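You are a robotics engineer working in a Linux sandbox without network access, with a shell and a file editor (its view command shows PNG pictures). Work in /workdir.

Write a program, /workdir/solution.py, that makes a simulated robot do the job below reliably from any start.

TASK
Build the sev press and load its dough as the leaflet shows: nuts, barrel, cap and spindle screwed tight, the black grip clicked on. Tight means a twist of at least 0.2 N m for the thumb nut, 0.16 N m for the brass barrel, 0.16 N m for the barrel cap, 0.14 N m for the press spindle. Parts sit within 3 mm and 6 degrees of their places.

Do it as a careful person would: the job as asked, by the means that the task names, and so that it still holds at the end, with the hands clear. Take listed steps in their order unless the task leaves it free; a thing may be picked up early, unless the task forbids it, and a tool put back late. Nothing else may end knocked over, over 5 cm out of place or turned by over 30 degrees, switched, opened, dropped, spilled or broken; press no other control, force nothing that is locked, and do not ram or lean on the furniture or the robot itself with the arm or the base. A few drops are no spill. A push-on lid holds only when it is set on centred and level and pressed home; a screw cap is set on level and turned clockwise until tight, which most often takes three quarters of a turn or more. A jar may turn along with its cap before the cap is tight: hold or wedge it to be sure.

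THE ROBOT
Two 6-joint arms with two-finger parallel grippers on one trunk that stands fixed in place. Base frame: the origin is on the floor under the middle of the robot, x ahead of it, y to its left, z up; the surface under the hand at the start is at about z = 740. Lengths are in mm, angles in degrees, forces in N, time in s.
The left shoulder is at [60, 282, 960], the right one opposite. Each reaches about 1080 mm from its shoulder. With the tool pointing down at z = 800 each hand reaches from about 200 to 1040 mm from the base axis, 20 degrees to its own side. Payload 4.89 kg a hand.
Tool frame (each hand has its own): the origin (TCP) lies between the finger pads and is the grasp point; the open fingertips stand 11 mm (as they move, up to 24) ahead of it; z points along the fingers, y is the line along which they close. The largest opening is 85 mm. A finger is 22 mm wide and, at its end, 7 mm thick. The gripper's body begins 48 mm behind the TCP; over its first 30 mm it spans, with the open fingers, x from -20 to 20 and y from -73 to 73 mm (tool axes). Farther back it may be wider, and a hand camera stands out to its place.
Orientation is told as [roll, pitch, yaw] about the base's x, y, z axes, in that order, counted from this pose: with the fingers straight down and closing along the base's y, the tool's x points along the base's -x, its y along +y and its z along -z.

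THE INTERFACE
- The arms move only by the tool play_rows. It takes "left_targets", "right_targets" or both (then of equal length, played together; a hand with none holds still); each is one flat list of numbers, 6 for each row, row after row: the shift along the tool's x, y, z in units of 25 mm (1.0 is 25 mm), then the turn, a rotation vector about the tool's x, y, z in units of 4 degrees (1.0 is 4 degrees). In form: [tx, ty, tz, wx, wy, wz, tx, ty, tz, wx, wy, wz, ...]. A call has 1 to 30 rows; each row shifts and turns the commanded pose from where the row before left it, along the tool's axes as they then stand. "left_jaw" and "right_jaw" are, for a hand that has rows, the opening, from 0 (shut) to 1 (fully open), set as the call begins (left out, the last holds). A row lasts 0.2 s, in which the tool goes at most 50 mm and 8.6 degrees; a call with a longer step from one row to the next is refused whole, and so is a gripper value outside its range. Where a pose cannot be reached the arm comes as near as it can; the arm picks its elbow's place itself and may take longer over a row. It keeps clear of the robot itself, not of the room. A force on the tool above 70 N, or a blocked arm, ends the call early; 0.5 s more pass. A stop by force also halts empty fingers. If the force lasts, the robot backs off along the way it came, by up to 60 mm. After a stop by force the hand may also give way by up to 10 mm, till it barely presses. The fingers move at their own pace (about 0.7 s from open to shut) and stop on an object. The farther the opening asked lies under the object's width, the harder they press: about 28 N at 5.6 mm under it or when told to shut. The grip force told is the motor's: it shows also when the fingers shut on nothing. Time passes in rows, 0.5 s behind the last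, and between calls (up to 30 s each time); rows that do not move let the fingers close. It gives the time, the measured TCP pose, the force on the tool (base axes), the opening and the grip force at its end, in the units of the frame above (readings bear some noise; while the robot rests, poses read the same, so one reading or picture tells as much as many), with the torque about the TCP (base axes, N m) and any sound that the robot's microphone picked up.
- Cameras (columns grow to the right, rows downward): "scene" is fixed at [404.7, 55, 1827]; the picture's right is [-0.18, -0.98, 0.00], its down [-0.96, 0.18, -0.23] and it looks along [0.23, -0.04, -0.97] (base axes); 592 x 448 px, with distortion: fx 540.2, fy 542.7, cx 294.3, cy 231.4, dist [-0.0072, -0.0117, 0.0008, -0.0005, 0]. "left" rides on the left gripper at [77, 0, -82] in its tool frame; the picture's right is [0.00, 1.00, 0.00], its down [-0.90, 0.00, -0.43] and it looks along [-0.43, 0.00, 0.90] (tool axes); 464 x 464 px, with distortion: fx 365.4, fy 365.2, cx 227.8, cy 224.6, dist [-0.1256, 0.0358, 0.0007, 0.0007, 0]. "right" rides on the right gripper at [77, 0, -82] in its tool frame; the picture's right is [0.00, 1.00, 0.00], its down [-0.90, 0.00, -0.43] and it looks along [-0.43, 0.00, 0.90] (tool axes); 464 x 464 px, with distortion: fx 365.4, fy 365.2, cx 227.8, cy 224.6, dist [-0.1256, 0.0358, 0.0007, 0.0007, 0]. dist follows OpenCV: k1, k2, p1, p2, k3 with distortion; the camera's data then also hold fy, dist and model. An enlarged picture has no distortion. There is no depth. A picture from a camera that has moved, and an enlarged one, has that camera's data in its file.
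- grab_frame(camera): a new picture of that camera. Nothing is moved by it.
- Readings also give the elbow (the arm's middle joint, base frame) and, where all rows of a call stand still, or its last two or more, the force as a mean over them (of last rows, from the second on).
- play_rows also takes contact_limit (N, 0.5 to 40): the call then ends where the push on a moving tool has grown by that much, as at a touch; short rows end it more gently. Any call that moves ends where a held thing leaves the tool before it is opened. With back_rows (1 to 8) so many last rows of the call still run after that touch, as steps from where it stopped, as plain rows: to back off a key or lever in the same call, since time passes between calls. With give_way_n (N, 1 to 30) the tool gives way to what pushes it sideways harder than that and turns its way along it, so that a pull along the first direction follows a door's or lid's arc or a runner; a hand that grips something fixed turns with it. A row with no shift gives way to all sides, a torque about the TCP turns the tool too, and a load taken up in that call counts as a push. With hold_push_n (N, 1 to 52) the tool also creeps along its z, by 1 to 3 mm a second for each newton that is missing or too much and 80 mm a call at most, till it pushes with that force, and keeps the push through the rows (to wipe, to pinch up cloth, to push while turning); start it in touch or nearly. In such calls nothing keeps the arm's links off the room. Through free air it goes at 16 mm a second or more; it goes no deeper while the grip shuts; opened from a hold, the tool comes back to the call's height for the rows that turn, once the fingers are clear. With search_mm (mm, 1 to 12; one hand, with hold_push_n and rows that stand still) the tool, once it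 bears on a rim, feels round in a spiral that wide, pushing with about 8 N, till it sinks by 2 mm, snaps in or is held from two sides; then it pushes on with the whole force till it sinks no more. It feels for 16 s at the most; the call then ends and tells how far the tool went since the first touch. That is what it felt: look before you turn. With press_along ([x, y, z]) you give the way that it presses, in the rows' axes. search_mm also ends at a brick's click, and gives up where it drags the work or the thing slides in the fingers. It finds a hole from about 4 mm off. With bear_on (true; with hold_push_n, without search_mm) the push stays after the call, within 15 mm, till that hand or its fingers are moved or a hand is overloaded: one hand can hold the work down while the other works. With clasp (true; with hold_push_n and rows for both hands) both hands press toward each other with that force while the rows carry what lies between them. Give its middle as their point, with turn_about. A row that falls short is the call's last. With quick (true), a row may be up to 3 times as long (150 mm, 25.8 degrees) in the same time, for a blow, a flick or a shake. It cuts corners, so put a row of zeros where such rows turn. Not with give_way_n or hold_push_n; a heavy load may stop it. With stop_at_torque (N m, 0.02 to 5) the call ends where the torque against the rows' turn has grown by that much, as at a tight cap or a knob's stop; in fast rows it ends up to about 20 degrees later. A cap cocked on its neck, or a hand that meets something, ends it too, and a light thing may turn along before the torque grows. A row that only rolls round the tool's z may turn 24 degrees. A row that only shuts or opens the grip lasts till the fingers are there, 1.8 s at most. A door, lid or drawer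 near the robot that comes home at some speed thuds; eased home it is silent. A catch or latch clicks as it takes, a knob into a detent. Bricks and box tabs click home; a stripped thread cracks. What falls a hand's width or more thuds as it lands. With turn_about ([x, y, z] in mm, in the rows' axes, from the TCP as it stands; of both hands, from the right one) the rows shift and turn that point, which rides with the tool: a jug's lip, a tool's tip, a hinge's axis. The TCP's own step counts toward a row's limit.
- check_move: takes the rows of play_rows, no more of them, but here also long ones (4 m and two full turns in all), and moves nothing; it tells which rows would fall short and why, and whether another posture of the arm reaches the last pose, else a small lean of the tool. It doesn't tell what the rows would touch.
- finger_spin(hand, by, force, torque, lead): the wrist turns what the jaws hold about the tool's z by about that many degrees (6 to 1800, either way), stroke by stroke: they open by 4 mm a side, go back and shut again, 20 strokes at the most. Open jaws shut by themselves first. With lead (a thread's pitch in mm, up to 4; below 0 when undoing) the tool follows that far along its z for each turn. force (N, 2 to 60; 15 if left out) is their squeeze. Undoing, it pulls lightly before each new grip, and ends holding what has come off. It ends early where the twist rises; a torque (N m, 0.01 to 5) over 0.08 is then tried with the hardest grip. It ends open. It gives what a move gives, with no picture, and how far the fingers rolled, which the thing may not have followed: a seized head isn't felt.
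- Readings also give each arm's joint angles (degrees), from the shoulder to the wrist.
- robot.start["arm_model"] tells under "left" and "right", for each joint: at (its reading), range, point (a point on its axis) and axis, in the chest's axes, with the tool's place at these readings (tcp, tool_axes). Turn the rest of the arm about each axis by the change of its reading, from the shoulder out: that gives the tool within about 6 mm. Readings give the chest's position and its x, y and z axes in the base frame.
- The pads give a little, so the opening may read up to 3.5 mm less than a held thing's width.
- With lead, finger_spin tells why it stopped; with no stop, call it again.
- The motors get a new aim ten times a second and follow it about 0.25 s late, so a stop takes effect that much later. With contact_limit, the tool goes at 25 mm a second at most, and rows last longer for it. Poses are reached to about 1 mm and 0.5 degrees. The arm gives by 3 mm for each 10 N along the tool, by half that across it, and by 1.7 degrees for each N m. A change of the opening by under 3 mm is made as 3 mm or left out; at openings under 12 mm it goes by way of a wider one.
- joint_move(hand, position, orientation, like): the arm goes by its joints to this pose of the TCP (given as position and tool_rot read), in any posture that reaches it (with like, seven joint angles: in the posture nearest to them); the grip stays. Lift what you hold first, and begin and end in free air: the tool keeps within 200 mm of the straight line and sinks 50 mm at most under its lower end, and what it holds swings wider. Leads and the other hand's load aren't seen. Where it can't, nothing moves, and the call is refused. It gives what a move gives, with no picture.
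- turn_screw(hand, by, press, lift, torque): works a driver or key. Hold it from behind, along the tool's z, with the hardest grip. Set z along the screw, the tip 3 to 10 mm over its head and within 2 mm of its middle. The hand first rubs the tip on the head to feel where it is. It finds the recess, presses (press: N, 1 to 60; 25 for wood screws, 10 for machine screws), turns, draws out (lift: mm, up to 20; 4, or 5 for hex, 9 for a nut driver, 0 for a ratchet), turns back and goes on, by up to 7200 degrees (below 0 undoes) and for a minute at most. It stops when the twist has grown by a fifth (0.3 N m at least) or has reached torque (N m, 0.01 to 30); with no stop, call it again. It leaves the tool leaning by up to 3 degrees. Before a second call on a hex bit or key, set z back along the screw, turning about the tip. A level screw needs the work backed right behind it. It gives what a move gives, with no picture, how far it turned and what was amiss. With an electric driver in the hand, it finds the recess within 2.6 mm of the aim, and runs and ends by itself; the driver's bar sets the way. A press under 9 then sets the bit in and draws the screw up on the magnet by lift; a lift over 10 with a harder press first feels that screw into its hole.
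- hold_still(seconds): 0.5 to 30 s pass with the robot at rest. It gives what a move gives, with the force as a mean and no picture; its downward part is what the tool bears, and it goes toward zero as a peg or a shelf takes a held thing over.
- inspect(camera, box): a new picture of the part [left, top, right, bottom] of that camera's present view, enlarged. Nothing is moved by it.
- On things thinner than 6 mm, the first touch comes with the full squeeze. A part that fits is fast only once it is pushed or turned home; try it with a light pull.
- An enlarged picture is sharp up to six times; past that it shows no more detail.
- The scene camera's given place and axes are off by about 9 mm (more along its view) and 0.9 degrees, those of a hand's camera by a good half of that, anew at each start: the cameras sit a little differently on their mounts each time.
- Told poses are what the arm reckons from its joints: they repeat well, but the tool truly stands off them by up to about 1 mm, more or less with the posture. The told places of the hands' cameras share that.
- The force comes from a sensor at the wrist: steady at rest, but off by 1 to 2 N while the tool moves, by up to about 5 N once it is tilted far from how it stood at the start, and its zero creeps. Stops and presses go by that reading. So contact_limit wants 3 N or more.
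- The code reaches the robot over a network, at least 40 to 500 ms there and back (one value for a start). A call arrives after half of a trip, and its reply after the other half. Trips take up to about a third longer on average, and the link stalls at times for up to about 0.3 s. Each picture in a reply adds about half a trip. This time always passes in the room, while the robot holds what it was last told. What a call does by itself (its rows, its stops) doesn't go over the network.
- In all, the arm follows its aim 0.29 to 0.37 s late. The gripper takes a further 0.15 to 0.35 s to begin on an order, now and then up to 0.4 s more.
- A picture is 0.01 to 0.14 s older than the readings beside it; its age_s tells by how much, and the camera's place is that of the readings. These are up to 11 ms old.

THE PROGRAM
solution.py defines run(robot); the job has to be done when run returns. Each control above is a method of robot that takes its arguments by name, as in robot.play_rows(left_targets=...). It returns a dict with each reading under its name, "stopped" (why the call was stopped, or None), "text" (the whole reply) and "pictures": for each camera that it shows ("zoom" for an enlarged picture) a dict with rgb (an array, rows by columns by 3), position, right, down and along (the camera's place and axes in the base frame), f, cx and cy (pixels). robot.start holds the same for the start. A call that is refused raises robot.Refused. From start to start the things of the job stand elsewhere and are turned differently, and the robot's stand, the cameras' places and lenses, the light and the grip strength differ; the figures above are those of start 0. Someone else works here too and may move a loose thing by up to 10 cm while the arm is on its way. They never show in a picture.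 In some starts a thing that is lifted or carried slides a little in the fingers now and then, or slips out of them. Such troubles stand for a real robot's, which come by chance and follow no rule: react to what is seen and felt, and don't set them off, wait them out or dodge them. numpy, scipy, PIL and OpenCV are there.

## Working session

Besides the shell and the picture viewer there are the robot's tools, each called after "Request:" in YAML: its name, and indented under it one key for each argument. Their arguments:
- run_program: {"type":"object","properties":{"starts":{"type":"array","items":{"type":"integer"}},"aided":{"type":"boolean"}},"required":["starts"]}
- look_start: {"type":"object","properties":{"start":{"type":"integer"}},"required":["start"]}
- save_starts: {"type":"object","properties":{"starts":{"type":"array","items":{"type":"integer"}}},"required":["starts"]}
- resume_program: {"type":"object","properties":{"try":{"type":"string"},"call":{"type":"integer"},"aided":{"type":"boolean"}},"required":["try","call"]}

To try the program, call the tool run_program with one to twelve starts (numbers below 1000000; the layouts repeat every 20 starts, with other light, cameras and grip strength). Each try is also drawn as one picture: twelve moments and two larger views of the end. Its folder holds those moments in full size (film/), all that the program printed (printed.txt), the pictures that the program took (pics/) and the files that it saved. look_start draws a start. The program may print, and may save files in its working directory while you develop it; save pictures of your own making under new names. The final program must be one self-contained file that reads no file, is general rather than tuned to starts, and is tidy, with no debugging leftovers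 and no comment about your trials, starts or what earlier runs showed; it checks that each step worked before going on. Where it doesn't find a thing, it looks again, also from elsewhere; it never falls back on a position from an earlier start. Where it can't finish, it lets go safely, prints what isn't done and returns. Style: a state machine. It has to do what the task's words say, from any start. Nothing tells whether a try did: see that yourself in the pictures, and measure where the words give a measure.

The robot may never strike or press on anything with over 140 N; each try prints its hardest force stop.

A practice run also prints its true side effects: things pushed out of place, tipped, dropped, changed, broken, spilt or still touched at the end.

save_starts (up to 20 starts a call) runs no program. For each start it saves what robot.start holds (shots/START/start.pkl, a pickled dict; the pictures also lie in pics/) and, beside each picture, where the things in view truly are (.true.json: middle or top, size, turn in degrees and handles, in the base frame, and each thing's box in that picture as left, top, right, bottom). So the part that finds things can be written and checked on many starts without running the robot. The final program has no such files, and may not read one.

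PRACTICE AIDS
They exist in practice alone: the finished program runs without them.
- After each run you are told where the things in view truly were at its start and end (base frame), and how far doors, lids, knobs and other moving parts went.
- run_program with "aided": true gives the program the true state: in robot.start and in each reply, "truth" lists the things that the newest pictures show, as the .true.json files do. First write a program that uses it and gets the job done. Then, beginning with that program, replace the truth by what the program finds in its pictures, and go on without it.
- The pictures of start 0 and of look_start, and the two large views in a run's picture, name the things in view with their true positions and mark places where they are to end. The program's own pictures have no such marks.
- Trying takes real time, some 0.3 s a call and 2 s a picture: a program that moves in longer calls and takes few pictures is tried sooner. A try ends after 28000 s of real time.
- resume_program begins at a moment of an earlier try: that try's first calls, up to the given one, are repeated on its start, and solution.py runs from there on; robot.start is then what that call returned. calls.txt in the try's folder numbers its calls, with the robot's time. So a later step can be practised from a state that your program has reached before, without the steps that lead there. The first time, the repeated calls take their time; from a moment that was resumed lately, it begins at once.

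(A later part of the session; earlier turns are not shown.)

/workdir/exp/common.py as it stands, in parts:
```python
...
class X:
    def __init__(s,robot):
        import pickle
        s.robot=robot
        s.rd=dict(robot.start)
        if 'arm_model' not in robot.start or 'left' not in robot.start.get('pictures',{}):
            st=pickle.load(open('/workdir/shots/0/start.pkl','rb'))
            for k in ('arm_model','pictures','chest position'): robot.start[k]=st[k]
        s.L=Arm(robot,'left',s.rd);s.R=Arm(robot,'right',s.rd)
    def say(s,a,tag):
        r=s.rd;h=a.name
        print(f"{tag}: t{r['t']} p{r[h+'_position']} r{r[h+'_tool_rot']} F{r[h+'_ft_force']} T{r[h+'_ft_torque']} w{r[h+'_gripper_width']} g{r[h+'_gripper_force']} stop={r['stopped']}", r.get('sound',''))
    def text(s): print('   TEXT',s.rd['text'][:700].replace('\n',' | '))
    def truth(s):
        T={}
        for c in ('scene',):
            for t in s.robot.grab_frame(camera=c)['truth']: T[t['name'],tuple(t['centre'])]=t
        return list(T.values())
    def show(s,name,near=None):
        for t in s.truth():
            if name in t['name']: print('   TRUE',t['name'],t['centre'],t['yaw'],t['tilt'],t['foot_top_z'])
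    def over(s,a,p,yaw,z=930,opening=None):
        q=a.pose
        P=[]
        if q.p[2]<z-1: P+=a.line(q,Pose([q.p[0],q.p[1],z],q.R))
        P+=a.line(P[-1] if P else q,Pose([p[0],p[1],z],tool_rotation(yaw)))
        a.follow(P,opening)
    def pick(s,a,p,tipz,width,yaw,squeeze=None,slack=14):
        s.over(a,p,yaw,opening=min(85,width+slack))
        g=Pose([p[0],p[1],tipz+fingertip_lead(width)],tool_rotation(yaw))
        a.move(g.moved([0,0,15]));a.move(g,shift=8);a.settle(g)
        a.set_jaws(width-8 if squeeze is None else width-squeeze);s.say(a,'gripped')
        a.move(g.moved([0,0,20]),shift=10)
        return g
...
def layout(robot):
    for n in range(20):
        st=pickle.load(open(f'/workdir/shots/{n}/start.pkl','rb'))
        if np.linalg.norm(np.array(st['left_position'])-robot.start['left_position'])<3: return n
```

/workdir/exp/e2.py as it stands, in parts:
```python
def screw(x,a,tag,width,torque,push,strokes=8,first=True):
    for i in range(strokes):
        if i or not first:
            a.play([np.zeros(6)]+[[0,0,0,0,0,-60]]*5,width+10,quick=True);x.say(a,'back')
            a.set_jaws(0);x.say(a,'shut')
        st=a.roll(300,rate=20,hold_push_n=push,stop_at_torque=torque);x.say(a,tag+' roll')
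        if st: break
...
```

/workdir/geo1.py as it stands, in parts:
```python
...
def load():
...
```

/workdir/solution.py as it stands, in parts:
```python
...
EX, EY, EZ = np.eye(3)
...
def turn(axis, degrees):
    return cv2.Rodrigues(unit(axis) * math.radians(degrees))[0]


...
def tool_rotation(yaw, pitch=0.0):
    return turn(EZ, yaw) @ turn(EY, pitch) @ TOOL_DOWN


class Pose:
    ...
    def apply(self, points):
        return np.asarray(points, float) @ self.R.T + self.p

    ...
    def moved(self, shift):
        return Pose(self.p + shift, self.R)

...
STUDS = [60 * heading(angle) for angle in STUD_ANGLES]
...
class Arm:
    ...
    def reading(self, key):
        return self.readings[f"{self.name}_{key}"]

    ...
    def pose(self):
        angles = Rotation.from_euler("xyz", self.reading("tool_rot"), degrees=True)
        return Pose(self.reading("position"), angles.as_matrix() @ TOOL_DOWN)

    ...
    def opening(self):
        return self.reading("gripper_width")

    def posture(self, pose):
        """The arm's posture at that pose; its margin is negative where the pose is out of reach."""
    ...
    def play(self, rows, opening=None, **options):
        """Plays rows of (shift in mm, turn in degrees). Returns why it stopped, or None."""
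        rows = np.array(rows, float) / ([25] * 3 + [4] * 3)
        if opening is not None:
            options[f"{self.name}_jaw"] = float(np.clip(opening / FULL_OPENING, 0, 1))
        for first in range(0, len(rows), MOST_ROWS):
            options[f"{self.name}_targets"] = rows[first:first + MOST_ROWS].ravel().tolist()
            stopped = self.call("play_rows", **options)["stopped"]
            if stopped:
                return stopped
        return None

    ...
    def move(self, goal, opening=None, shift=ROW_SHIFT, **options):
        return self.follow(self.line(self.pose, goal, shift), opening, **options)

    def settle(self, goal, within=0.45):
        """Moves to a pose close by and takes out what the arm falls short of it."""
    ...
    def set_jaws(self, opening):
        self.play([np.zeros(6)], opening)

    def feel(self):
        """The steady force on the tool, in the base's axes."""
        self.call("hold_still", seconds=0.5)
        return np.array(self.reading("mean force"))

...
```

```bash
cd /workdir && sed -i 's/\[\[0,0,0,0,0,-60\]\]\*5,width+10,quick=True/[[0,0,0,0,0,-23.1]]*13,width+10/' exp/e2.py && cat src/[a-d]_*.py exp/common.py exp/e2.py > solution.py; cat > mock0.py <<'E'
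# kinematic mock: catches crashes and refused rows before a real try
import numpy as np,pickle,runpy,sys
from scipy.spatial.transform import Rotation as Rot
R0=np.diag([-1.,1,-1])
class Refused(Exception): pass
class M:
    Refused=Refused
    def __init__(s,n):
        s.start=pickle.load(open(f'/workdir/shots/{n}/start.pkl','rb'));s.r={k:v for k,v in s.start.items()};s.r.update(stopped=None,text='',truth=[]);s.t=0
    def rep(s):
        s.r['t']=round(s.t,1)
        for h in('left','right'): s.r[h+'_mean force']=[0,0,0]
        return dict(s.r)
    def play_rows(s,**k):
        for h in('left','right'):
            if h+'_targets' not in k: continue
            rows=np.array(k[h+'_targets']).reshape(-1,6)*([25]*3+[4]*3);assert 1<=len(rows)<=30
            p=np.array(s.r[h+'_position'],float);R=Rot.from_euler('xyz',s.r[h+'_tool_rot'],degrees=True).as_matrix()@R0
            q=3 if k.get('quick') else 1
            for w in rows:
                roll=not np.any(w[:5])
                if np.linalg.norm(w[:3])>50*q or np.linalg.norm(w[3:])>max(8.6*q,24*roll): raise Refused(str(w))
                p=p+R@w[:3];R=R@Rot.from_rotvec(w[3:],degrees=True).as_matrix()
            s.r[h+'_position']=p.round(1).tolist();s.r[h+'_tool_rot']=Rot.from_matrix(R@R0).as_euler('xyz',degrees=True).round(1).tolist()
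            if h+'_jaw' in k: assert 0<=k[h+'_jaw']<=1;s.r[h+'_gripper_width']=85*k[h+'_jaw']
        s.t+=.9+.2*len(rows);return s.rep()
    def hold_still(s,seconds): s.t+=seconds+.3;return s.rep()
    def grab_frame(s,camera): return s.rep()
    def inspect(s,camera,box): return dict(s.rep(),pictures={'zoom':s.start['pictures'][camera]})
m=M(int(sys.argv[1]));runpy.run_path('solution.py')['run'](m);print('mock time',m.t)
E
python3 mock0.py 4 | grep -v -e roll -e back -e shut | cut -c1-120 | tail -12
```

```text
lifted: t136.6 p[639.0, -262.0, 815.3] r[0.0, 0.0, 0.0] F[0.0, 0.0, 0.0] T[0.0, 0.0, 0.0] w35.5 g0.0 stop=None 
dough down: t143.9 p[639.0, 84.0, 888.3] r[0.0, 0.0, 0.0] F[0.0, 0.0, 0.0] T[0.0, 0.0, 0.0] w35.5 g0.0 stop=None 
gripped: t153.7 p[604.0, -91.0, 783.3] r[0.0, 0.0, 0.0] F[0.0, 0.0, 0.0] T[0.0, 0.0, 0.0] w33.0 g0.0 stop=None 
piston down: t161.9 p[639.0, 84.0, 886.3] r[0.0, 0.0, 0.0] F[0.0, 0.0, 0.0] T[0.0, 0.0, 0.0] w33.0 g0.0 stop=None 
gripped: t171.3 p[556.0, -182.0, 770.2] r[0.0, 0.0, 0.0] F[0.0, 0.0, 0.0] T[0.0, 0.0, 0.0] w50.0 g0.0 stop=None 
cap down: t182.9 p[639.0, 84.0, 873.2] r[0.0, 0.0, -179.0] F[0.0, 0.0, 0.0] T[0.0, 0.0, 0.0] w50.0 g0.0 stop=None 
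posture [ 29.93845836 -14.7350771  -32.11225217 116.3239451 ] 39.88774783492743
at spindle: t261.2 p[700.6, -45.5, 776.2] r[-0.0, 35.0, 142.0] F[0.0, 0.0, 0.0] T[0.0, 0.0, 0.0] w40.0 g0.0 stop=None 
spindle gripped: t262.3 p[700.6, -45.5, 776.2] r[0.0, 35.0, 142.0] F[0.0, 0.0, 0.0] T[0.0, 0.0, 0.0] w0.0 g0.0 stop=None
(np.float64(55.44372126552326), 15) [ 35.95643687 -43.04096342 -14.6493289  -15.15315316]
spindle down: t274.8 p[627.4, 80.9, 925.0] r[0.0, -45.0, 15.0] F[0.0, 0.0, 0.0] T[0.0, 0.0, 0.0] w0.0 g0.0 stop=None 
mock time 280.5
```

Request:
resume_program:
  try: "007_start4"
  call: 83
  aided: true

```text
start 4: the program ran to its end; ended at 369 s after 132 calls; force stops 0; side effects: none; picture: runs/009_start4/film.png
truly, at the start (base frame, mm): press base middle [639.0, 84.0, 774.0], turned -104.0 degrees; catch dish middle [715.0, 260.0, 761.0], turned -90.0 degrees; leg sleeve middle [630.0, 252.0, 770.0], turned 34.0 degrees; leg sleeve middle [585.0, 295.0, 770.0], turned -90.0 degrees; leg sleeve middle [592.0, 435.0, 770.0], turned -50.0 degrees; three-armed cradle middle [696.0, 422.0, 764.0], turned -6.0 degrees; steel die middle [535.0, -95.0, 755.0], turned -90.0 degrees; dough roll middle [639.0, -262.0, 768.0], turned -40.0 degrees; white piston middle [604.0, -91.0, 760.0], turned -29.0 degrees; thumb nut middle [546.0, 222.0, 756.0], turned 2.0 degrees; thumb nut middle [525.0, 300.0, 756.0], turned -90.0 degrees; thumb nut middle [522.0, 394.0, 756.0], turned 10.0 degrees; brass barrel middle [742.0, -213.0, 782.0], turned 134.0 degrees; barrel cap middle [556.0, -182.0, 759.0], turned -96.0 degrees; press spindle middle [723.0, -63.0, 759.0], turned 17.0 degrees; black hand grip middle [399.0, -176.0, 753.0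], turned -109.0 degrees
truly, at the end (base frame, mm): press base middle [639.0, 84.0, 774.0], turned -104.0 degrees; catch dish middle [638.0, 84.0, 764.0], turned -105.0 degrees; leg sleeve middle [697.0, 69.0, 773.0], turned 17.0 degrees; leg sleeve middle [623.0, 143.0, 773.0], turned -164.0 degrees; leg sleeve middle [597.0, 41.0, 773.0], turned -5.0 degrees; three-armed cradle middle [634.0, 99.0, 801.0], turned 17.0 degrees; thumb nut middle [545.0, 228.0, 756.0], turned 3.0 degrees; thumb nut middle [522.0, 305.0, 756.0], turned -89.0 degrees; thumb nut middle [517.0, 399.0, 756.0], turned 11.0 degrees; brass barrel middle [639.0, 84.0, 836.0], turned -40.0 degrees; barrel cap middle [639.0, 84.0, 872.0], turned 83.0 degrees; press spindle middle [639.0, 84.0, 914.0], turned -150.0 degrees; black hand grip middle [399.0, -176.0, 753.0], turned -109.0 degrees; barrel board middle [630.0, -185.0, 754.0], turned -90.0 degrees; yellow t-shirt middle [583.0, -540.0, 772.0], its own corners (two of the hem, then the upper outer ends) [[504.0, -545.0, 741.0], [576.0, -537.0, 741.0], [632.0, -639.0, 741.0], [528.0, -463.0, 741.0]], the middle of its top edge [667.0, -564.0, 745.0], 21% lying open; blue napkin middle [591.0, 668.0, 765.0], its own corners [[550.0, 676.0, 741.0], [588.0, 778.0, 741.0], [542.0, 687.0, 789.0], [657.0, 544.0, 743.0]], 21% lying open
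tool got 
   TRUE white piston [639.0, 85.0, 854.0] -30.0 0 [843.0, 865.0]
   TRUE dough roll [639.0, 82.0, 824.0] -42.0 0 [805.0, 843.0]
gripped: t296.8 p[555.9, -182.0, 770.3] r[0.2, 0.2, -0.1] F[0.9, 0.1, -0.4] T[-0.03, 0.09, 0.02] w57.6 g23.0 stop=None 
cap down: t310.0 p[638.7, 84.4, 887.8] r[0.1, 0.0, -178.8] F[0.6, 0.3, 0.0] T[-0.05, 0.12, 0.02] w57.6 g23.3 stop=stopped in row 5 (right hand): the force on the tool changed by as much as was asked; the commanded pose now lies on the row's line, as far along as the tool got 
cap roll: t313.9 p[638.6, 84.4, 885.7] r[0.1, 0.0, -118.9] F[0.6, 0.0, 2.3] T[-0.02, 0.09, 0.05] w57.6 g22.6 stop=None 
back: t317.9 p[639.0, 84.3, 884.2] r[0.2, -0.1, -178.6] F[0.8, 0.2, -0.5] T[-0.04, 0.11, 0.0] w68.4 g0.1 stop=None 
shut: t320.0 p[639.0, 84.3, 884.1] r[0.2, -0.1, -178.6] F[0.6, 0.1, -0.2] T[-0.04, 0.08, 0.0] w57.1 g25.9 stop=None 
cap roll: t323.9 p[639.0, 84.6, 882.2] r[0.1, 0.1, -118.5] F[0.0, 0.1, 3.6] T[0.02, 0.12, 0.04] w57.1 g25.7 stop=None 
back: t328.0 p[638.4, 84.5, 879.7] r[0.0, -0.2, -178.3] F[0.4, -0.3, -0.3] T[0.01, 0.06, 0.01] w67.9 g0.1 stop=None 
shut: t330.3 p[638.5, 84.4, 879.8] r[0.1, -0.2, -178.4] F[0.7, -0.2, -0.2] T[-0.01, 0.1, 0.0] w58.1 g25.5 stop=None 
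cap roll: t332.6 p[639.0, 84.9, 878.5] r[0.0, -0.2, 55.5] F[0.3, 0.7, -1.0] T[-0.01, 0.0, -0.28] w57.6 g24.7 stop=stopped in row 8 (right hand): the torque grew by the amount asked; the commanded pose is now the measured one 
   TRUE barrel cap [639.0, 84.0, 872.0] 83.0 0 [862.0, 882.0]
   TRUE press base [639.0, 84.0, 774.0] -104.0 0 [740.0, 808.0]
posture [ 29.93845836 -14.7350771  -32.11225217 116.3239451 ] 39.88774783492743
at spindle: t345.9 p[700.9, -45.4, 776.0] r[-0.4, 34.9, 141.8] F[2.7, -0.2, 0.6] T[0.05, 0.38, -0.13] w40.1 g0.0 stop=None 
spindle gripped: t347.4 p[700.8, -45.3, 775.8] r[-0.3, 34.9, 141.8] F[2.2, -0.1, 0.5] T[0.03, 0.33, -0.13] w25.2 g25.9 stop=None 
(np.float64(55.44372126552326), 15) [ 35.95643687 -43.04096342 -14.6493289  -15.15315316]
spindle down: t361.3 p[627.7, 81.0, 944.4] r[-0.4, -45.3, 15.4] F[1.6, -0.2, 0.7] T[0.09, 0.05, 0.09] w25.2 g26.3 stop=stopped in row 6 (right hand): the force on the tool changed by as much as was asked; the commanded pose now lies on the row's line, as far along as the tool got 
   TRUE press spindle [639.0, 84.0, 914.0] -150.0 0 [880.0, 948.0]
   TRUE press spindle [639.0, 84.0, 914.0] -150.0 0 [880.0, 948.0]
   TRUE press spindle [639.0, 84.0, 914.0] -150.0 0 [880.0, 948.0]
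```

```bash
cd /workdir; d=$(ls -d runs/* | tail -1); tail -n +8 $d/printed.txt | sed 's/stopped in row//; s/; the commanded.*//; s/the force on the tool changed by as much as was asked/touch/' | cut -c1-215
```

```text
barrel roll: t195.1 p[639.3, 84.4, 865.0] r[-0.1, 0.2, -118.9] F[1.1, -0.6, 2.6] T[0.04, 0.14, 0.04] w49.2 g25.3 stop=None 
back: t199.6 p[639.0, 84.6, 863.6] r[-0.1, 0.2, -178.4] F[0.2, -0.2, -0.4] T[0.02, 0.04, 0.0] w60.0 g0.1 stop=None 
shut: t201.7 p[639.0, 84.6, 863.7] r[-0.1, 0.3, -178.5] F[0.3, -0.5, -0.5] T[0.06, 0.04, 0.0] w48.7 g25.2 stop=None 
barrel roll: t205.5 p[639.0, 84.5, 861.6] r[0.1, 0.1, -118.4] F[-0.4, -1.2, 3.4] T[0.03, 0.07, 0.04] w48.7 g25.9 stop=None 
back: t209.8 p[639.2, 84.3, 859.4] r[-0.1, 0.0, -178.3] F[0.3, -0.2, -0.4] T[0.02, 0.05, 0.01] w59.3 g0.0 stop=None 
shut: t211.9 p[639.2, 84.5, 859.7] r[0.0, 0.0, -178.2] F[0.5, -0.5, -0.4] T[0.05, 0.05, -0.01] w49.2 g25.9 stop=None 
barrel roll: t214.1 p[638.8, 84.7, 857.9] r[0.0, 0.0, 57.0] F[1.3, 2.4, -0.5] T[0.03, 0.04, -0.2] w49.2 g26.1 stop= 8 (right hand): the torque grew by the amount asked
   TRUE brass barrel [639.0, 84.0, 836.0] -31.0 0 [803.0, 868.0]
   TRUE press base [639.0, 84.0, 774.0] -104.0 0 [740.0, 808.0]
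   TRUE three-armed cradle [634.0, 99.0, 801.0] 17.0 0 [794.0, 808.0]
   TRUE steel die [639.0, 85.0, 808.0] -89.0 0 [802.0, 814.0]
dough 39.5: t229.0 p[638.8, -261.9, 795.4] r[-0.2, 0.0, 0.1] F[0.6, -0.4, -0.3] T[0.04, 0.09, -0.01] w40.1 g0.0 stop=None 
dough 38.7: t233.3 p[638.8, -261.9, 795.4] r[-0.2, 0.0, 0.1] F[0.6, -0.3, -0.2] T[0.03, 0.08, -0.01] w38.9 g0.0 stop=None 
dough 38: t237.2 p[638.8, -261.9, 795.4] r[-0.2, 0.0, 0.1] F[0.5, -0.5, -0.2] T[0.06, 0.07, -0.01] w38.4 g0.7 stop=None 
dough 37.3: t241.0 p[638.8, -261.9, 795.4] r[-0.2, 0.0, 0.1] F[0.6, -0.3, -0.1] T[0.03, 0.07, -0.01] w37.7 g0.5 stop=None 
dough 36.5: t245.0 p[638.8, -261.8, 795.6] r[-0.2, 0.0, 0.1] F[0.7, -0.5, 0.1] T[0.05, 0.09, -0.01] w36.7 g1.3 stop=None 
dough 35.5: t249.2 p[638.8, -261.8, 795.0] r[-0.2, 0.0, 0.1] F[0.3, -0.3, 0.0] T[0.04, 0.04, -0.01] w44.9 g0.2 stop=None 
lifted: t251.2 p[638.4, -261.9, 799.9] r[-0.2, 0.0, 0.1] F[0.4, -0.2, -1.2] T[0.0, 0.08, -0.02] w36.0 g1.9 stop=None 
dough down: t261.3 p[639.4, 84.5, 891.2] r[0.0, 0.0, 0.1] F[0.4, -0.2, 0.8] T[0.0, 0.06, 0.01] w36.0 g1.8 stop= 10 (right hand): touch
   TRUE dough roll [639.0, 82.0, 824.0] -42.0 0 [805.0, 843.0]
gripped: t272.4 p[604.0, -91.4, 783.2] r[0.1, 0.0, 0.1] F[0.3, -0.3, 0.2] T[0.03, 0.03, -0.01] w40.3 g20.4 stop=None 
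piston down: t282.4 p[638.8, 83.7, 890.9] r[-0.3, -0.1, 0.1] F[0.4, -0.3, 0.6] T[0.02, 0.06, 0.01] w40.3 g19.9 stop= 10 (right hand): touch
   TRUE white piston [639.0, 85.0, 854.0] -30.0 0 [843.0, 865.0]
   TRUE dough roll [639.0, 82.0, 824.0] -42.0 0 [805.0, 843.0]
gripped: t296.8 p[555.9, -182.0, 770.3] r[0.2, 0.2, -0.1] F[0.9, 0.1, -0.4] T[-0.03, 0.09, 0.02] w57.6 g23.0 stop=None 
cap down: t310.0 p[638.7, 84.4, 887.8] r[0.1, 0.0, -178.8] F[0.6, 0.3, 0.0] T[-0.05, 0.12, 0.02] w57.6 g23.3 stop= 5 (right hand): touch
cap roll: t313.9 p[638.6, 84.4, 885.7] r[0.1, 0.0, -118.9] F[0.6, 0.0, 2.3] T[-0.02, 0.09, 0.05] w57.6 g22.6 stop=None 
back: t317.9 p[639.0, 84.3, 884.2] r[0.2, -0.1, -178.6] F[0.8, 0.2, -0.5] T[-0.04, 0.11, 0.0] w68.4 g0.1 stop=None 
shut: t320.0 p[639.0, 84.3, 884.1] r[0.2, -0.1, -178.6] F[0.6, 0.1, -0.2] T[-0.04, 0.08, 0.0] w57.1 g25.9 stop=None 
cap roll: t323.9 p[639.0, 84.6, 882.2] r[0.1, 0.1, -118.5] F[0.0, 0.1, 3.6] T[0.02, 0.12, 0.04] w57.1 g25.7 stop=None 
back: t328.0 p[638.4, 84.5, 879.7] r[0.0, -0.2, -178.3] F[0.4, -0.3, -0.3] T[0.01, 0.06, 0.01] w67.9 g0.1 stop=None 
shut: t330.3 p[638.5, 84.4, 879.8] r[0.1, -0.2, -178.4] F[0.7, -0.2, -0.2] T[-0.01, 0.1, 0.0] w58.1 g25.5 stop=None 
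cap roll: t332.6 p[639.0, 84.9, 878.5] r[0.0, -0.2, 55.5] F[0.3, 0.7, -1.0] T[-0.01, 0.0, -0.28] w57.6 g24.7 stop= 8 (right hand): the torque grew by the amount asked
   TRUE barrel cap [639.0, 84.0, 872.0] 83.0 0 [862.0, 882.0]
   TRUE press base [639.0, 84.0, 774.0] -104.0 0 [740.0, 808.0]
posture [ 29.93845836 -14.7350771  -32.11225217 116.3239451 ] 39.88774783492743
at spindle: t345.9 p[700.9, -45.4, 776.0] r[-0.4, 34.9, 141.8] F[2.7, -0.2, 0.6] T[0.05, 0.38, -0.13] w40.1 g0.0 stop=None 
spindle gripped: t347.4 p[700.8, -45.3, 775.8] r[-0.3, 34.9, 141.8] F[2.2, -0.1, 0.5] T[0.03, 0.33, -0.13] w25.2 g25.9 stop=None 
(np.float64(55.44372126552326), 15) [ 35.95643687 -43.04096342 -14.6493289  -15.15315316]
spindle down: t361.3 p[627.7, 81.0, 944.4] r[-0.4, -45.3, 15.4] F[1.6, -0.2, 0.7] T[0.09, 0.05, 0.09] w25.2 g26.3 stop= 6 (right hand): touch
   TRUE press spindle [639.0, 84.0, 914.0] -150.0 0 [880.0, 948.0]
   TRUE press spindle [639.0, 84.0, 914.0] -150.0 0 [880.0, 948.0]
   TRUE press spindle [639.0, 84.0, 914.0] -150.0 0 [880.0, 948.0]
```

```bash
cd /workdir
cat > exp/e3.py <<'E'
def run(robot):
    x=X(robot);L,R=x.L,x.R
    B=np.array([639,84,740.])
    x.over(R,B,0,z=1010,opening=40)
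    sw=R.posture(R.pose).angles[0]
    G=Pose([*B[:2],880+47.5+24],tool_rotation(sw+165));R.move(G.moved([0,0,40]));R.move(G,shift=15);R.settle(G)
    for i in range(9):
        st=R.play([np.zeros(6)]+[[0,0,0,0,0,23.5]]*14,0,hold_push_n=3,stop_at_torque=0.25);x.say(R,'roll')
        if st: break
        R.play([np.zeros(6)]+[[0,0,0,0,0,-23.5]]*14,36);x.say(R,'back');x.show('spindle')
    x.text()
    R.feel();x.say(R,'rest')
    for i in range(2):
        R.roll(20,rate=2,stop_at_torque=0.3);x.say(R,'slow');R.feel();x.say(R,'rest')
    R.set_jaws(40);x.over(R,[500,-250],0,z=1020);x.show('spindle');x.show('cap');x.show('base');x.show('brass')
    top=([t['foot_top_z'][1] for t in x.truth() if 'spindle' in t['name']]+[933])[0]
    g=x.pick(R,[399,-176],740+11,55,0)
    x.over(R,B,0,z=1020);G=Pose([*B[:2],g.p[2]+top-740+5],tool_rotation(0));R.move(G);R.settle(G);x.say(R,'above')
    R.move(R.pose.moved([0,0,-20]),shift=2,contact_limit=4);x.say(R,'grip down');x.show('grip')
    for f in (8,15,25,35,48):
        R.play([np.zeros(6)]*8,hold_push_n=f);x.say(R,f'push {f}');print(x.rd.get('right_mean force'),[k for k in x.rd if 'right' not in k and 'left' not in k]);x.show('grip')
        if 'click' in x.rd['text']: print(x.rd['text'][-400:]);break
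    R.move(R.pose.moved([0,0,6]),shift=1,contact_limit=4);x.say(R,'pull');x.show('grip')
    R.set_jaws(70);x.over(R,[500,-250],0,z=1040);x.show('')
E
cat src/[a-d]_*.py exp/common.py exp/e3.py > solution.py; python3 mock0.py 4 | tail -2 | cut -c1-150; tail -3 runs/009_start4/calls.txt; head -2 runs/009_start4/calls.txt
```

```text
pull: t123.9 p[639.0, 84.0, 954.8] r[0.0, 0.0, 0.0] F[0.0, 0.0, 0.0] T[0.0, 0.0, 0.0] w47.0 g0.0 stop=None 
mock time 127.89999999999999
213 364.9 s play_rows
214 368.4 s play_rows
215 368.6 s grab_frame
1 2.2 s play_rows
2 4.7 s play_rows
```

Request:
resume_program:
  try: "009_start4"
  call: 215
  aided: true

```text
start 4: the program crashed; ended at 469 s after 53 calls; force stops 0; side effects: none; picture: runs/010_start4/film.png
truly, at the start (base frame, mm): press base middle [639.0, 84.0, 774.0], turned -104.0 degrees; catch dish middle [715.0, 260.0, 761.0], turned -90.0 degrees; leg sleeve middle [630.0, 252.0, 770.0], turned 34.0 degrees; leg sleeve middle [585.0, 295.0, 770.0], turned -90.0 degrees; leg sleeve middle [592.0, 435.0, 770.0], turned -50.0 degrees; three-armed cradle middle [696.0, 422.0, 764.0], turned -6.0 degrees; steel die middle [535.0, -95.0, 755.0], turned -90.0 degrees; dough roll middle [639.0, -262.0, 768.0], turned -40.0 degrees; white piston middle [604.0, -91.0, 760.0], turned -29.0 degrees; thumb nut middle [546.0, 222.0, 756.0], turned 2.0 degrees; thumb nut middle [525.0, 300.0, 756.0], turned -90.0 degrees; thumb nut middle [522.0, 394.0, 756.0], turned 10.0 degrees; brass barrel middle [742.0, -213.0, 782.0], turned 134.0 degrees; barrel cap middle [556.0, -182.0, 759.0], turned -96.0 degrees; press spindle middle [723.0, -63.0, 759.0], turned 17.0 degrees; black hand grip middle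 [399.0, -176.0, 753.0], turned -109.0 degrees
truly, at the end (base frame, mm): press base middle [639.0, 84.0, 774.0], turned -104.0 degrees; catch dish middle [638.0, 84.0, 764.0], turned -105.0 degrees; leg sleeve middle [698.0, 70.0, 773.0], turned 17.0 degrees; leg sleeve middle [622.0, 143.0, 773.0], turned -164.0 degrees; leg sleeve middle [597.0, 41.0, 773.0], turned -5.0 degrees; three-armed cradle middle [635.0, 99.0, 801.0], turned 16.0 degrees; thumb nut middle [545.0, 228.0, 756.0], turned 3.0 degrees; thumb nut middle [522.0, 305.0, 756.0], turned -89.0 degrees; thumb nut middle [517.0, 399.0, 756.0], turned 11.0 degrees; brass barrel middle [639.0, 84.0, 836.0], turned -45.0 degrees; barrel cap middle [639.0, 84.0, 871.0], turned 70.0 degrees; press spindle middle [639.0, 84.0, 900.0], turned 18.0 degrees; black hand grip middle [639.0, 84.0, 937.0], turned -109.0 degrees; barrel board middle [630.0, -185.0, 754.0], turned -90.0 degrees; blue napkin middle [591.0, 668.0, 765.0], its own corners [[550.0, 676.0, 741.0], [588.0, 778.0, 741.0], [542.0, 687.0, 789.0], [657.0, 544.0, 743.0]], 21% lying open; leg board middle [627.0, 351.0, 748.0], turned -89.0 degrees
3, 0.15, -0.04] w55.7 g24.7 stop=None 
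[-0.11, -0.48, 24.46] ['stopped', 'text', 't', 'chest position', 'chest axes', 'taken', 'truth', 'pictures', 'arm_model', 'heard']
   TRUE black hand grip [639.0, 85.0, 937.0] -109.0 0 [924.0, 950.0]
push 48: t461.8 p[640.2, 84.5, 915.4] r[0.1, -0.3, 0.1] F[-3.0, -3.1, 47.0] T[-0.2, 0.45, 0.04] w56.9 g14.6 stop=None 
[-1.26, -1.82, 33.37] ['stopped', 'text', 't', 'chest position', 'chest axes', 'taken', 'truth', 'pictures', 'arm_model', 'heard']
   TRUE black hand grip [639.0, 85.0, 937.0] -109.0 0 [924.0, 950.0]
pull: t463.1 p[640.0, 84.4, 915.7] r[0.0, -0.2, 0.1] F[1.5, 0.1, 0.4] T[0.0, 0.04, 0.01] w57.1 g14.8 stop=stopped in row 2 (right hand): the force on the tool changed by as much as was asked; the commanded pose now lies on the row's line, as far along as the tool got 
   TRUE black hand grip [639.0, 84.0, 937.0] -109.0 0 [924.0, 950.0]
   TRUE press base [639.0, 84.0, 774.0] -104.0 0 [740.0, 808.0]
   TRUE catch dish [638.0, 84.0, 764.0] -105.0 0 [752.0, 776.0]
   TRUE leg sleeve [698.0, 70.0, 773.0] 17.0 0 [752.0, 794.0]
   TRUE leg sleeve [622.0, 143.0, 773.0] -164.0 0 [752.0, 794.0]
   TRUE leg sleeve [597.0, 41.0, 773.0] -5.0 0 [752.0, 794.0]
   TRUE three-armed cradle [635.0, 99.0, 801.0] 16.0 0 [794.0, 808.0]
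   TRUE dough roll [639.0, 83.0, 824.0] -43.0 0 [805.0, 843.0]
   TRUE thumb nut [545.0, 228.0, 756.0] 3.0 0 [749.0, 764.0]
   TRUE thumb nut [522.0, 305.0, 756.0] -89.0 0 [749.0, 764.0]
   TRUE thumb nut [517.0, 399.0, 756.0] 11.0 0 [749.0, 764.0]
   TRUE brass barrel [639.0, 84.0, 836.0] -45.0 0 [803.0, 868.0]
   TRUE barrel cap [639.0, 84.0, 871.0] 70.0 0 [861.0, 881.0]
   TRUE press spindle [639.0, 84.0, 900.0] 18.0 0 [866.0, 934.0]
   TRUE black hand grip [639.0, 84.0, 937.0] -109.0 0 [924.0, 950.0]
   TRUE barrel board [630.0, -185.0, 754.0] -90.0 0 [740.0, 769.0]
Traceback (most recent call last):
  File "solution.py", line 696, in run
    R.set_jaws(70);x.over(R,[500,-250],0,z=1040);x.show('')
                                                 ~~~~~~^^^^
  File "solution.py", line 645, in show
    if name in t['name']: print('   TRUE',t['name'],t['centre'],t['yaw'],t['tilt'],t['foot_top_z'])
                                                                ~^^^^^^^
KeyError: 'yaw'
```

```bash
cd /workdir; cat > last.sh <<'E'
#!/bin/bash
# last.sh DIR|'' : tidy print of a run
d=${1:-$(ls -d /workdir/runs/* | tail -1)}
sed 's/stopped in row//; s/; the commanded.*//; s/the force on the tool changed by as much as was asked/touch/; s/(right hand)//; s/(left hand)//' $d/printed.txt | cut -c1-${2:-215}
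E
chmod +x last.sh; ./last.sh
```

```text
roll: t387.5 p[638.7, 84.2, 948.2] r[-0.1, 0.1, -133.2] F[0.5, 0.4, 2.8] T[-0.09, 0.05, 0.03] w25.2 g26.2 stop=None 
back: t391.6 p[639.6, 84.2, 946.8] r[-0.1, 0.0, -164.1] F[0.3, 0.1, -0.3] T[-0.03, 0.06, 0.01] w36.5 g0.0 stop=None 
   TRUE press spindle [639.0, 84.0, 910.0] -119.0 0 [876.0, 944.0]
roll: t397.2 p[639.7, 84.1, 943.3] r[0.0, 0.1, -133.2] F[1.3, 0.7, 2.1] T[-0.05, 0.08, 0.03] w25.2 g25.3 stop=None 
back: t401.4 p[639.1, 84.3, 942.1] r[0.0, 0.1, -164.0] F[0.3, 0.1, -0.6] T[-0.03, 0.05, 0.01] w36.5 g0.0 stop=None 
   TRUE press spindle [639.0, 84.0, 907.0] -88.0 0 [873.0, 941.0]
roll: t407.2 p[639.3, 83.9, 938.3] r[-0.1, 0.0, -132.9] F[0.3, 0.0, 2.2] T[-0.04, 0.02, 0.05] w25.2 g26.1 stop=None 
back: t411.6 p[639.1, 84.1, 937.8] r[-0.1, 0.0, -164.2] F[0.5, 0.0, -0.3] T[0.0, 0.08, 0.01] w36.5 g0.0 stop=None 
   TRUE press spindle [639.0, 84.0, 903.0] -57.0 0 [869.0, 937.0]
roll: t417.1 p[638.8, 84.1, 935.0] r[0.0, -0.1, -81.6] F[0.2, 0.4, -0.5] T[0.0, 0.03, -0.22] w25.2 g25.6 stop= 15 : the torque grew by the amount asked
   TEXT t: 417.1 | left_position: [449.9, 478.7, 1081.2] | left_tool_rot: [0.5, 0.0, 0.4] | left_ft_force: [0.5, -0.9, -0.3] | left_ft_torque: [0.13, 0.09, 0.03] | left_gripper_width: 85.2 | left_gripper_force: 0.0 
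rest: t418.3 p[638.8, 84.1, 935.1] r[0.0, -0.1, -80.9] F[0.2, 0.2, -0.4] T[-0.02, 0.08, -0.23] w25.2 g26.0 stop=None 
slow: t420.9 p[638.7, 84.3, 935.0] r[0.0, -0.2, -89.7] F[0.5, 0.1, -0.5] T[-0.01, 0.09, -0.11] w25.2 g25.9 stop= 6 : the torque grew by the amount asked
rest: t422.1 p[638.7, 84.3, 935.0] r[0.0, -0.2, -89.6] F[0.9, 0.1, -0.5] T[-0.01, 0.12, -0.1] w25.2 g26.3 stop=None 
slow: t423.3 p[638.7, 84.3, 935.0] r[0.0, -0.2, -90.7] F[0.5, -0.1, -0.2] T[0.01, 0.08, -0.13] w25.2 g26.0 stop= 3 : the torque grew by the amount asked
rest: t424.4 p[638.7, 84.4, 935.0] r[0.0, -0.2, -90.7] F[0.6, 0.2, -0.1] T[-0.04, 0.09, -0.1] w25.2 g25.3 stop=None 
   TRUE press spindle [639.0, 84.0, 900.0] 17.0 0 [866.0, 934.0]
   TRUE barrel cap [639.0, 84.0, 871.0] 70.0 0 [861.0, 881.0]
   TRUE press base [639.0, 84.0, 774.0] -104.0 0 [740.0, 808.0]
   TRUE brass barrel [639.0, 84.0, 836.0] -46.0 0 [803.0, 868.0]
gripped: t437.7 p[399.2, -176.3, 771.0] r[-0.2, -0.1, -0.2] F[0.9, -0.4, -0.1] T[0.05, 0.15, 0.01] w55.9 g25.1 stop=None 
above: t445.6 p[639.4, 84.0, 969.8] r[0.1, 0.0, -0.3] F[0.4, 0.0, -0.9] T[0.0, 0.06, -0.01] w55.9 g25.7 stop=None 
grip down: t448.3 p[639.4, 84.0, 956.1] r[0.2, 0.0, -0.3] F[0.8, 0.1, 0.3] T[-0.02, 0.1, 0.02] w55.9 g25.8 stop= 10 : touch
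   TRUE black hand grip [639.0, 84.0, 938.0] -109.0 0 [925.0, 951.0]
push 8: t451.0 p[639.7, 84.3, 955.9] r[0.2, -0.1, -0.3] F[-0.1, -0.1, 7.2] T[-0.05, 0.08, 0.02] w55.9 g25.4 stop=None 
[0.02, -0.35, 6.61] ['stopped', 'text', 't', 'chest position', 'chest axes', 'taken', 'truth', 'pictures', 'arm_model']
   TRUE black hand grip [639.0, 85.0, 938.0] -109.0 0 [925.0, 951.0]
push 15: t453.7 p[639.5, 84.2, 955.7] r[0.3, -0.3, -0.3] F[0.9, 0.1, 14.0] T[-0.06, 0.17, 0.01] w55.9 g25.6 stop=None 
[0.35, -0.13, 13.33] ['stopped', 'text', 't', 'chest position', 'chest axes', 'taken', 'truth', 'pictures', 'arm_model']
   TRUE black hand grip [639.0, 85.0, 938.0] -109.0 0 [925.0, 951.0]
push 25: t456.4 p[639.6, 84.7, 952.9] r[0.1, -0.4, 0.0] F[-0.8, -2.1, 21.8] T[-0.06, 0.14, -0.09] w55.7 g25.1 stop=None 
[-1.68, -1.66, 21.57] ['stopped', 'text', 't', 'chest position', 'chest axes', 'taken', 'truth', 'pictures', 'arm_model', 'heard']
   TRUE black hand grip [639.0, 85.0, 937.0] -109.0 0 [924.0, 950.0]
push 35: t459.1 p[640.2, 84.6, 936.2] r[0.3, -0.4, 0.1] F[0.4, -0.3, 23.3] T[-0.03, 0.15, -0.04] w55.7 g24.7 stop=None 
[-0.11, -0.48, 24.46] ['stopped', 'text', 't', 'chest position', 'chest axes', 'taken', 'truth', 'pictures', 'arm_model', 'heard']
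   TRUE black hand grip [639.0, 85.0, 937.0] -109.0 0 [924.0, 950.0]
push 48: t461.8 p[640.2, 84.5, 915.4] r[0.1, -0.3, 0.1] F[-3.0, -3.1, 47.0] T[-0.2, 0.45, 0.04] w56.9 g14.6 stop=None 
[-1.26, -1.82, 33.37] ['stopped', 'text', 't', 'chest position', 'chest axes', 'taken', 'truth', 'pictures', 'arm_model', 'heard']
   TRUE black hand grip [639.0, 85.0, 937.0] -109.0 0 [924.0, 950.0]
pull: t463.1 p[640.0, 84.4, 915.7] r[0.0, -0.2, 0.1] F[1.5, 0.1, 0.4] T[0.0, 0.04, 0.01] w57.1 g14.8 stop= 2 : touch
   TRUE black hand grip [639.0, 84.0, 937.0] -109.0 0 [924.0, 950.0]
   TRUE press base [639.0, 84.0, 774.0] -104.0 0 [740.0, 808.0]
   TRUE catch dish [638.0, 84.0, 764.0] -105.0 0 [752.0, 776.0]
   TRUE leg sleeve [698.0, 70.0, 773.0] 17.0 0 [752.0, 794.0]
   TRUE leg sleeve [622.0, 143.0, 773.0] -164.0 0 [752.0, 794.0]
   TRUE leg sleeve [597.0, 41.0, 773.0] -5.0 0 [752.0, 794.0]
   TRUE three-armed cradle [635.0, 99.0, 801.0] 16.0 0 [794.0, 808.0]
   TRUE dough roll [639.0, 83.0, 824.0] -43.0 0 [805.0, 843.0]
   TRUE thumb nut [545.0, 228.0, 756.0] 3.0 0 [749.0, 764.0]
   TRUE thumb nut [522.0, 305.0, 756.0] -89.0 0 [749.0, 764.0]
   TRUE thumb nut [517.0, 399.0, 756.0] 11.0 0 [749.0, 764.0]
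   TRUE brass barrel [639.0, 84.0, 836.0] -45.0 0 [803.0, 868.0]
   TRUE barrel cap [639.0, 84.0, 871.0] 70.0 0 [861.0, 881.0]
   TRUE press spindle [639.0, 84.0, 900.0] 18.0 0 [866.0, 934.0]
   TRUE black hand grip [639.0, 84.0, 937.0] -109.0 0 [924.0, 950.0]
   TRUE barrel board [630.0, -185.0, 754.0] -90.0 0 [740.0, 769.0]
Traceback (most recent call last):
  File "solution.py", line 696, in run
    R.set_jaws(70);x.over(R,[500,-250],0,z=1040);x.show('')
                                                 ~~~~~~^^^^
  File "solution.py", line 645, in show
    if name in t['name']: print('   TRUE',t['name'],t['centre'],t['yaw'],t['tilt'],t['foot_top_z'])
                                                                ~^^^^^^^
KeyError: 'yaw'
```

```bash
cd /workdir
sed -i "s/r.get('sound','')/r.pop('heard','')/; s/t\['yaw'\],t\['tilt'\],t\['foot_top_z'\]/t.get('yaw'),t.get('tilt'),t.get('foot_top_z')/" exp/common.py
cat > exp/e4.py <<'E'
def profile(x,a,tag,fast,width,lead,top=0.55):
    z0=a.pose.p[2];done=0;first=True
    while done<fast-1:
        d=min(329,fast-done);n=math.ceil(d/23.5)
        if not first: a.play([np.zeros(6),[0,0,a.pose.p[2]-(z0-lead*done/360),0,0,0]]+[[0,0,0,0,0,-(165+a.posture(a.pose).spin*-1)/14]]*14,width+10)
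        st=a.play([np.zeros(6)]+[[0,0,0,0,0,d/n]]*n,0,hold_push_n=3,stop_at_torque=0.25);x.say(a,tag+' roll');done+=d;first=False
        if st: break
    if a.posture(a.pose).spin<40:
        a.play([np.zeros(6)]+[[0,0,0,0,0,-(165-a.posture(a.pose).spin)/14]]*14,width+10);a.set_jaws(0)
    x.say(a,'start');y0=a.posture(a.pose).spin
    step=12
    for i in range(32):
        a.play([[0,0,lead*step/720,0,0,step/2]]*2);T=a.reading('ft_torque')[2]
        print(tag,round(done+y0-a.posture(a.pose).spin,1),T,a.opening,a.reading('ft_force')[2],x.rd.pop('heard',''))
        if T>0.1: step=4
        if T>top: break
    a.feel();x.say(a,'rest')
    for i in range(6):
        a.play([[0,0,0,0,0,-2]]);print(tag,'undo',round(done+y0-a.posture(a.pose).spin,1),a.reading('ft_torque')[2],a.opening)
def run(robot):
    x=X(robot);L,R=x.L,x.R
    B=Pose([639,84,740.],turn(EZ,-104));studs=[B.apply(s) for s in STUDS]
    for k,(t,off) in enumerate((([522,305],2.2),([545,228],0))):
        s=studs[k]+[off,0,0]
        g=x.pick(L,t,749+4.5,25.8,0)
        sw=L.posture(Pose([s[0],s[1],840],tool_rotation(0))).angles[0]
        x.over(L,s,sw+165,z=880);G=Pose([s[0],s[1],g.p[2]+59+4],tool_rotation(sw+165));L.move(G);L.settle(G);x.say(L,'above')
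        L.move(L.pose.moved([0,0,-10]),shift=1,contact_limit=4);x.say(L,'nut down')
        if k==0:
            L.play([np.zeros(6)]*2,hold_push_n=5,search_mm=3.5);x.say(L,'search');print(x.rd['text'][-300:])
        G=L.pose
        L.move(G.moved([0,0,3]),shift=.5,contact_limit=4);x.say(L,'pull')
        L.move(G.moved([0,0,-1]),shift=1,contact_limit=4);x.say(L,'down again')
        if k==0:
            L.play([[0,0,0,0,0,23.5]]*14,0,hold_push_n=3,stop_at_torque=0.25);x.say(L,'roll')
            G=L.pose;L.move(G.moved([0,0,3]),shift=.5,contact_limit=4);x.say(L,'pull')
        else: profile(x,L,'nut',1620,25.8,1.25)
        L.set_jaws(40);L.move(L.pose.moved([0,0,70]));x.show('nut')
    L.move(Pose([450,480,1080],tool_rotation(0)))
    g=x.pick(R,[742,-213],749+38,49.4,0)
    sw=R.posture(Pose([639,84,880],tool_rotation(0))).angles[0]
    x.over(R,B.p,sw+165,z=900);G=Pose([639,84,g.p[2]+(814-749)],tool_rotation(sw+165));R.move(G);R.settle(G)
    R.move(R.pose.moved([0,0,-20]),shift=2,contact_limit=4);x.say(R,'barrel down')
    profile(x,R,'barrel',640,49.4,3,0.7)
    R.set_jaws(62);R.move(R.pose.moved([0,0,70]));x.show('brass');x.show('base')
E
cat src/[a-d]_*.py exp/common.py exp/e4.py > solution.py; python3 mock0.py 4 | tail -2 | cut -c1-150
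```

```text
barrel undo 652.0 0.0 0.0
mock time 234.60000000000034
```

Request:
resume_program:
  try: "007_start4"
  call: 83
  aided: true

```text
start 4: the program ran to its end; ended at 419 s after 154 calls; force stops 0; side effects: none; picture: runs/011_start4/film.png
truly, at the start (base frame, mm): press base middle [639.0, 84.0, 774.0], turned -104.0 degrees; catch dish middle [715.0, 260.0, 761.0], turned -90.0 degrees; leg sleeve middle [630.0, 252.0, 770.0], turned 34.0 degrees; leg sleeve middle [585.0, 295.0, 770.0], turned -90.0 degrees; leg sleeve middle [592.0, 435.0, 770.0], turned -50.0 degrees; three-armed cradle middle [696.0, 422.0, 764.0], turned -6.0 degrees; steel die middle [535.0, -95.0, 755.0], turned -90.0 degrees; dough roll middle [639.0, -262.0, 768.0], turned -40.0 degrees; white piston middle [604.0, -91.0, 760.0], turned -29.0 degrees; thumb nut middle [546.0, 222.0, 756.0], turned 2.0 degrees; thumb nut middle [525.0, 300.0, 756.0], turned -90.0 degrees; thumb nut middle [522.0, 394.0, 756.0], turned 10.0 degrees; brass barrel middle [742.0, -213.0, 782.0], turned 134.0 degrees; barrel cap middle [556.0, -182.0, 759.0], turned -96.0 degrees; press spindle middle [723.0, -63.0, 759.0], turned 17.0 degrees; black hand grip middle [399.0, -176.0, 753.0], turned -109.0 degrees
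truly, at the end (base frame, mm): press base middle [640.0, 83.0, 774.0], turned -105.0 degrees; catch dish middle [639.0, 82.0, 764.0], turned -106.0 degrees; leg sleeve middle [698.0, 67.0, 773.0], turned 16.0 degrees; leg sleeve middle [624.0, 140.0, 773.0], turned -162.0 degrees; leg sleeve middle [597.0, 41.0, 773.0], turned -6.0 degrees; three-armed cradle middle [636.0, 97.0, 801.0], turned 14.0 degrees; steel die middle [535.0, -95.0, 755.0], turned -90.0 degrees; dough roll middle [639.0, -262.0, 768.0], turned -40.0 degrees; white piston middle [604.0, -91.0, 760.0], turned -29.0 degrees; thumb nut middle [624.0, 141.0, 809.0], turned 118.0 degrees; thumb nut middle [698.0, 67.0, 813.0], turned 63.0 degrees; thumb nut middle [517.0, 399.0, 756.0], turned 11.0 degrees; brass barrel middle [640.0, 83.0, 836.0], turned -22.0 degrees; barrel cap middle [556.0, -182.0, 759.0], turned -96.0 degrees; press spindle middle [723.0, -63.0, 759.0], turned 17.0 degrees; black hand grip middle [399.0, -176.0, 753.0], turned -109.0 degrees
 F[-0.4, -0.6, 0.0] T[0.07, 0.07, 0.0] w24.7 g25.2 stop=None 
nut undo 1754.9 -0.29 25.2
nut undo 1752.6 -0.22 25.2
nut undo 1750.7 -0.25 25.2
nut undo 1748.4 -0.23 25.7
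nut undo 1746.7 -0.22 25.7
nut undo 1744.4 -0.16 25.7
   TRUE thumb nut [623.0, 142.0, 809.0] 120.0 0 [802.0, 817.0]
   TRUE thumb nut [699.0, 71.0, 813.0] 65.0 0 [806.0, 821.0]
   TRUE thumb nut [517.0, 399.0, 756.0] 11.0 0 [749.0, 764.0]
gripped: t333.5 p[742.4, -214.1, 807.9] r[0.1, 0.1, 0.1] F[-0.1, -0.5, 0.1] T[0.05, 0.06, 0.02] w49.2 g25.7 stop=None 
barrel down: t346.9 p[639.5, 84.4, 867.3] r[0.4, 0.3, -164.2] F[3.1, 0.7, -2.4] T[0.01, -0.03, 0.01] w49.2 g25.5 stop=stopped in row 5 (right hand): the force on the tool changed by as much as was asked; the commanded pose now lies on the row's line, as far along as the tool got 
barrel roll: t351.8 p[639.8, 84.2, 864.7] r[0.1, 0.0, -133.2] F[3.7, 0.0, -0.7] T[0.04, 0.06, 0.01] w49.2 g25.5 stop=None 
barrel roll: t362.0 p[639.8, 84.1, 861.6] r[0.1, 0.0, -115.0] F[3.2, 0.2, 2.3] T[-0.06, 0.13, 0.04] w48.7 g25.3 stop=None 
start: t368.5 p[638.5, 84.1, 860.4] r[0.2, 0.2, -163.6] F[0.5, 0.2, -0.4] T[-0.04, 0.08, 0.0] w48.7 g25.9 stop=None 
barrel 652.0 0.03 48.7 -0.4 
barrel 664.1 0.05 48.7 -0.9 
barrel 676.3 0.04 48.7 -0.8 
barrel 688.2 0.04 48.7 -0.6 
barrel 699.9 0.11 48.7 1.3 
barrel 704.1 0.16 48.7 1.4 
barrel 707.7 0.19 48.7 1.4 
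barrel 711.6 0.24 48.7 -0.6 
barrel 715.7 0.28 48.7 -0.3 
barrel 719.7 0.31 48.7 -0.5 
barrel 723.3 0.57 48.7 -0.5 
barrel 727.0 0.52 49.2 -0.3 
barrel 731.4 0.44 49.2 -0.5 
barrel 735.3 0.33 49.2 -0.4 
barrel 739.8 0.15 48.7 0.4 
barrel 743.6 0.27 48.5 0.9 
barrel 747.1 0.66 48.7 0.4 
barrel 751.4 0.5 49.2 1.2 
barrel 755.5 0.36 49.2 -0.3 
barrel 759.6 0.29 49.2 0.8 
barrel 764.0 0.12 48.7 0.1 
barrel 767.4 0.43 48.5 1.2 
barrel 771.2 0.65 48.7 0.5 
barrel 775.5 0.46 49.2 1.3 
barrel 779.5 0.35 49.2 -0.7 
barrel 783.7 0.3 49.2 1.3 
barrel 787.8 0.14 48.7 0.1 
barrel 791.1 0.59 48.5 1.3 
barrel 795.2 0.6 49.2 1.2 
barrel 799.4 0.44 49.2 -0.4 
barrel 803.4 0.36 49.2 0.2 
barrel 807.5 0.32 49.2 -0.4 
rest: t409.7 p[639.9, 83.1, 860.0] r[-0.5, -0.1, 28.9] F[4.6, -2.1, -0.4] T[0.02, 0.09, 0.31] w49.2 g25.9 stop=None 
barrel undo 806.6 -0.29 49.2
barrel undo 804.8 -0.29 49.2
barrel undo 802.9 -0.3 49.2
barrel undo 800.9 -0.29 49.2
barrel undo 798.9 -0.25 49.2
barrel undo 796.8 -0.22 49.2
   TRUE brass barrel [640.0, 83.0, 836.0] -22.0 0 [803.0, 868.0]
   TRUE press base [640.0, 83.0, 774.0] -105.0 0 [740.0, 808.0]
```

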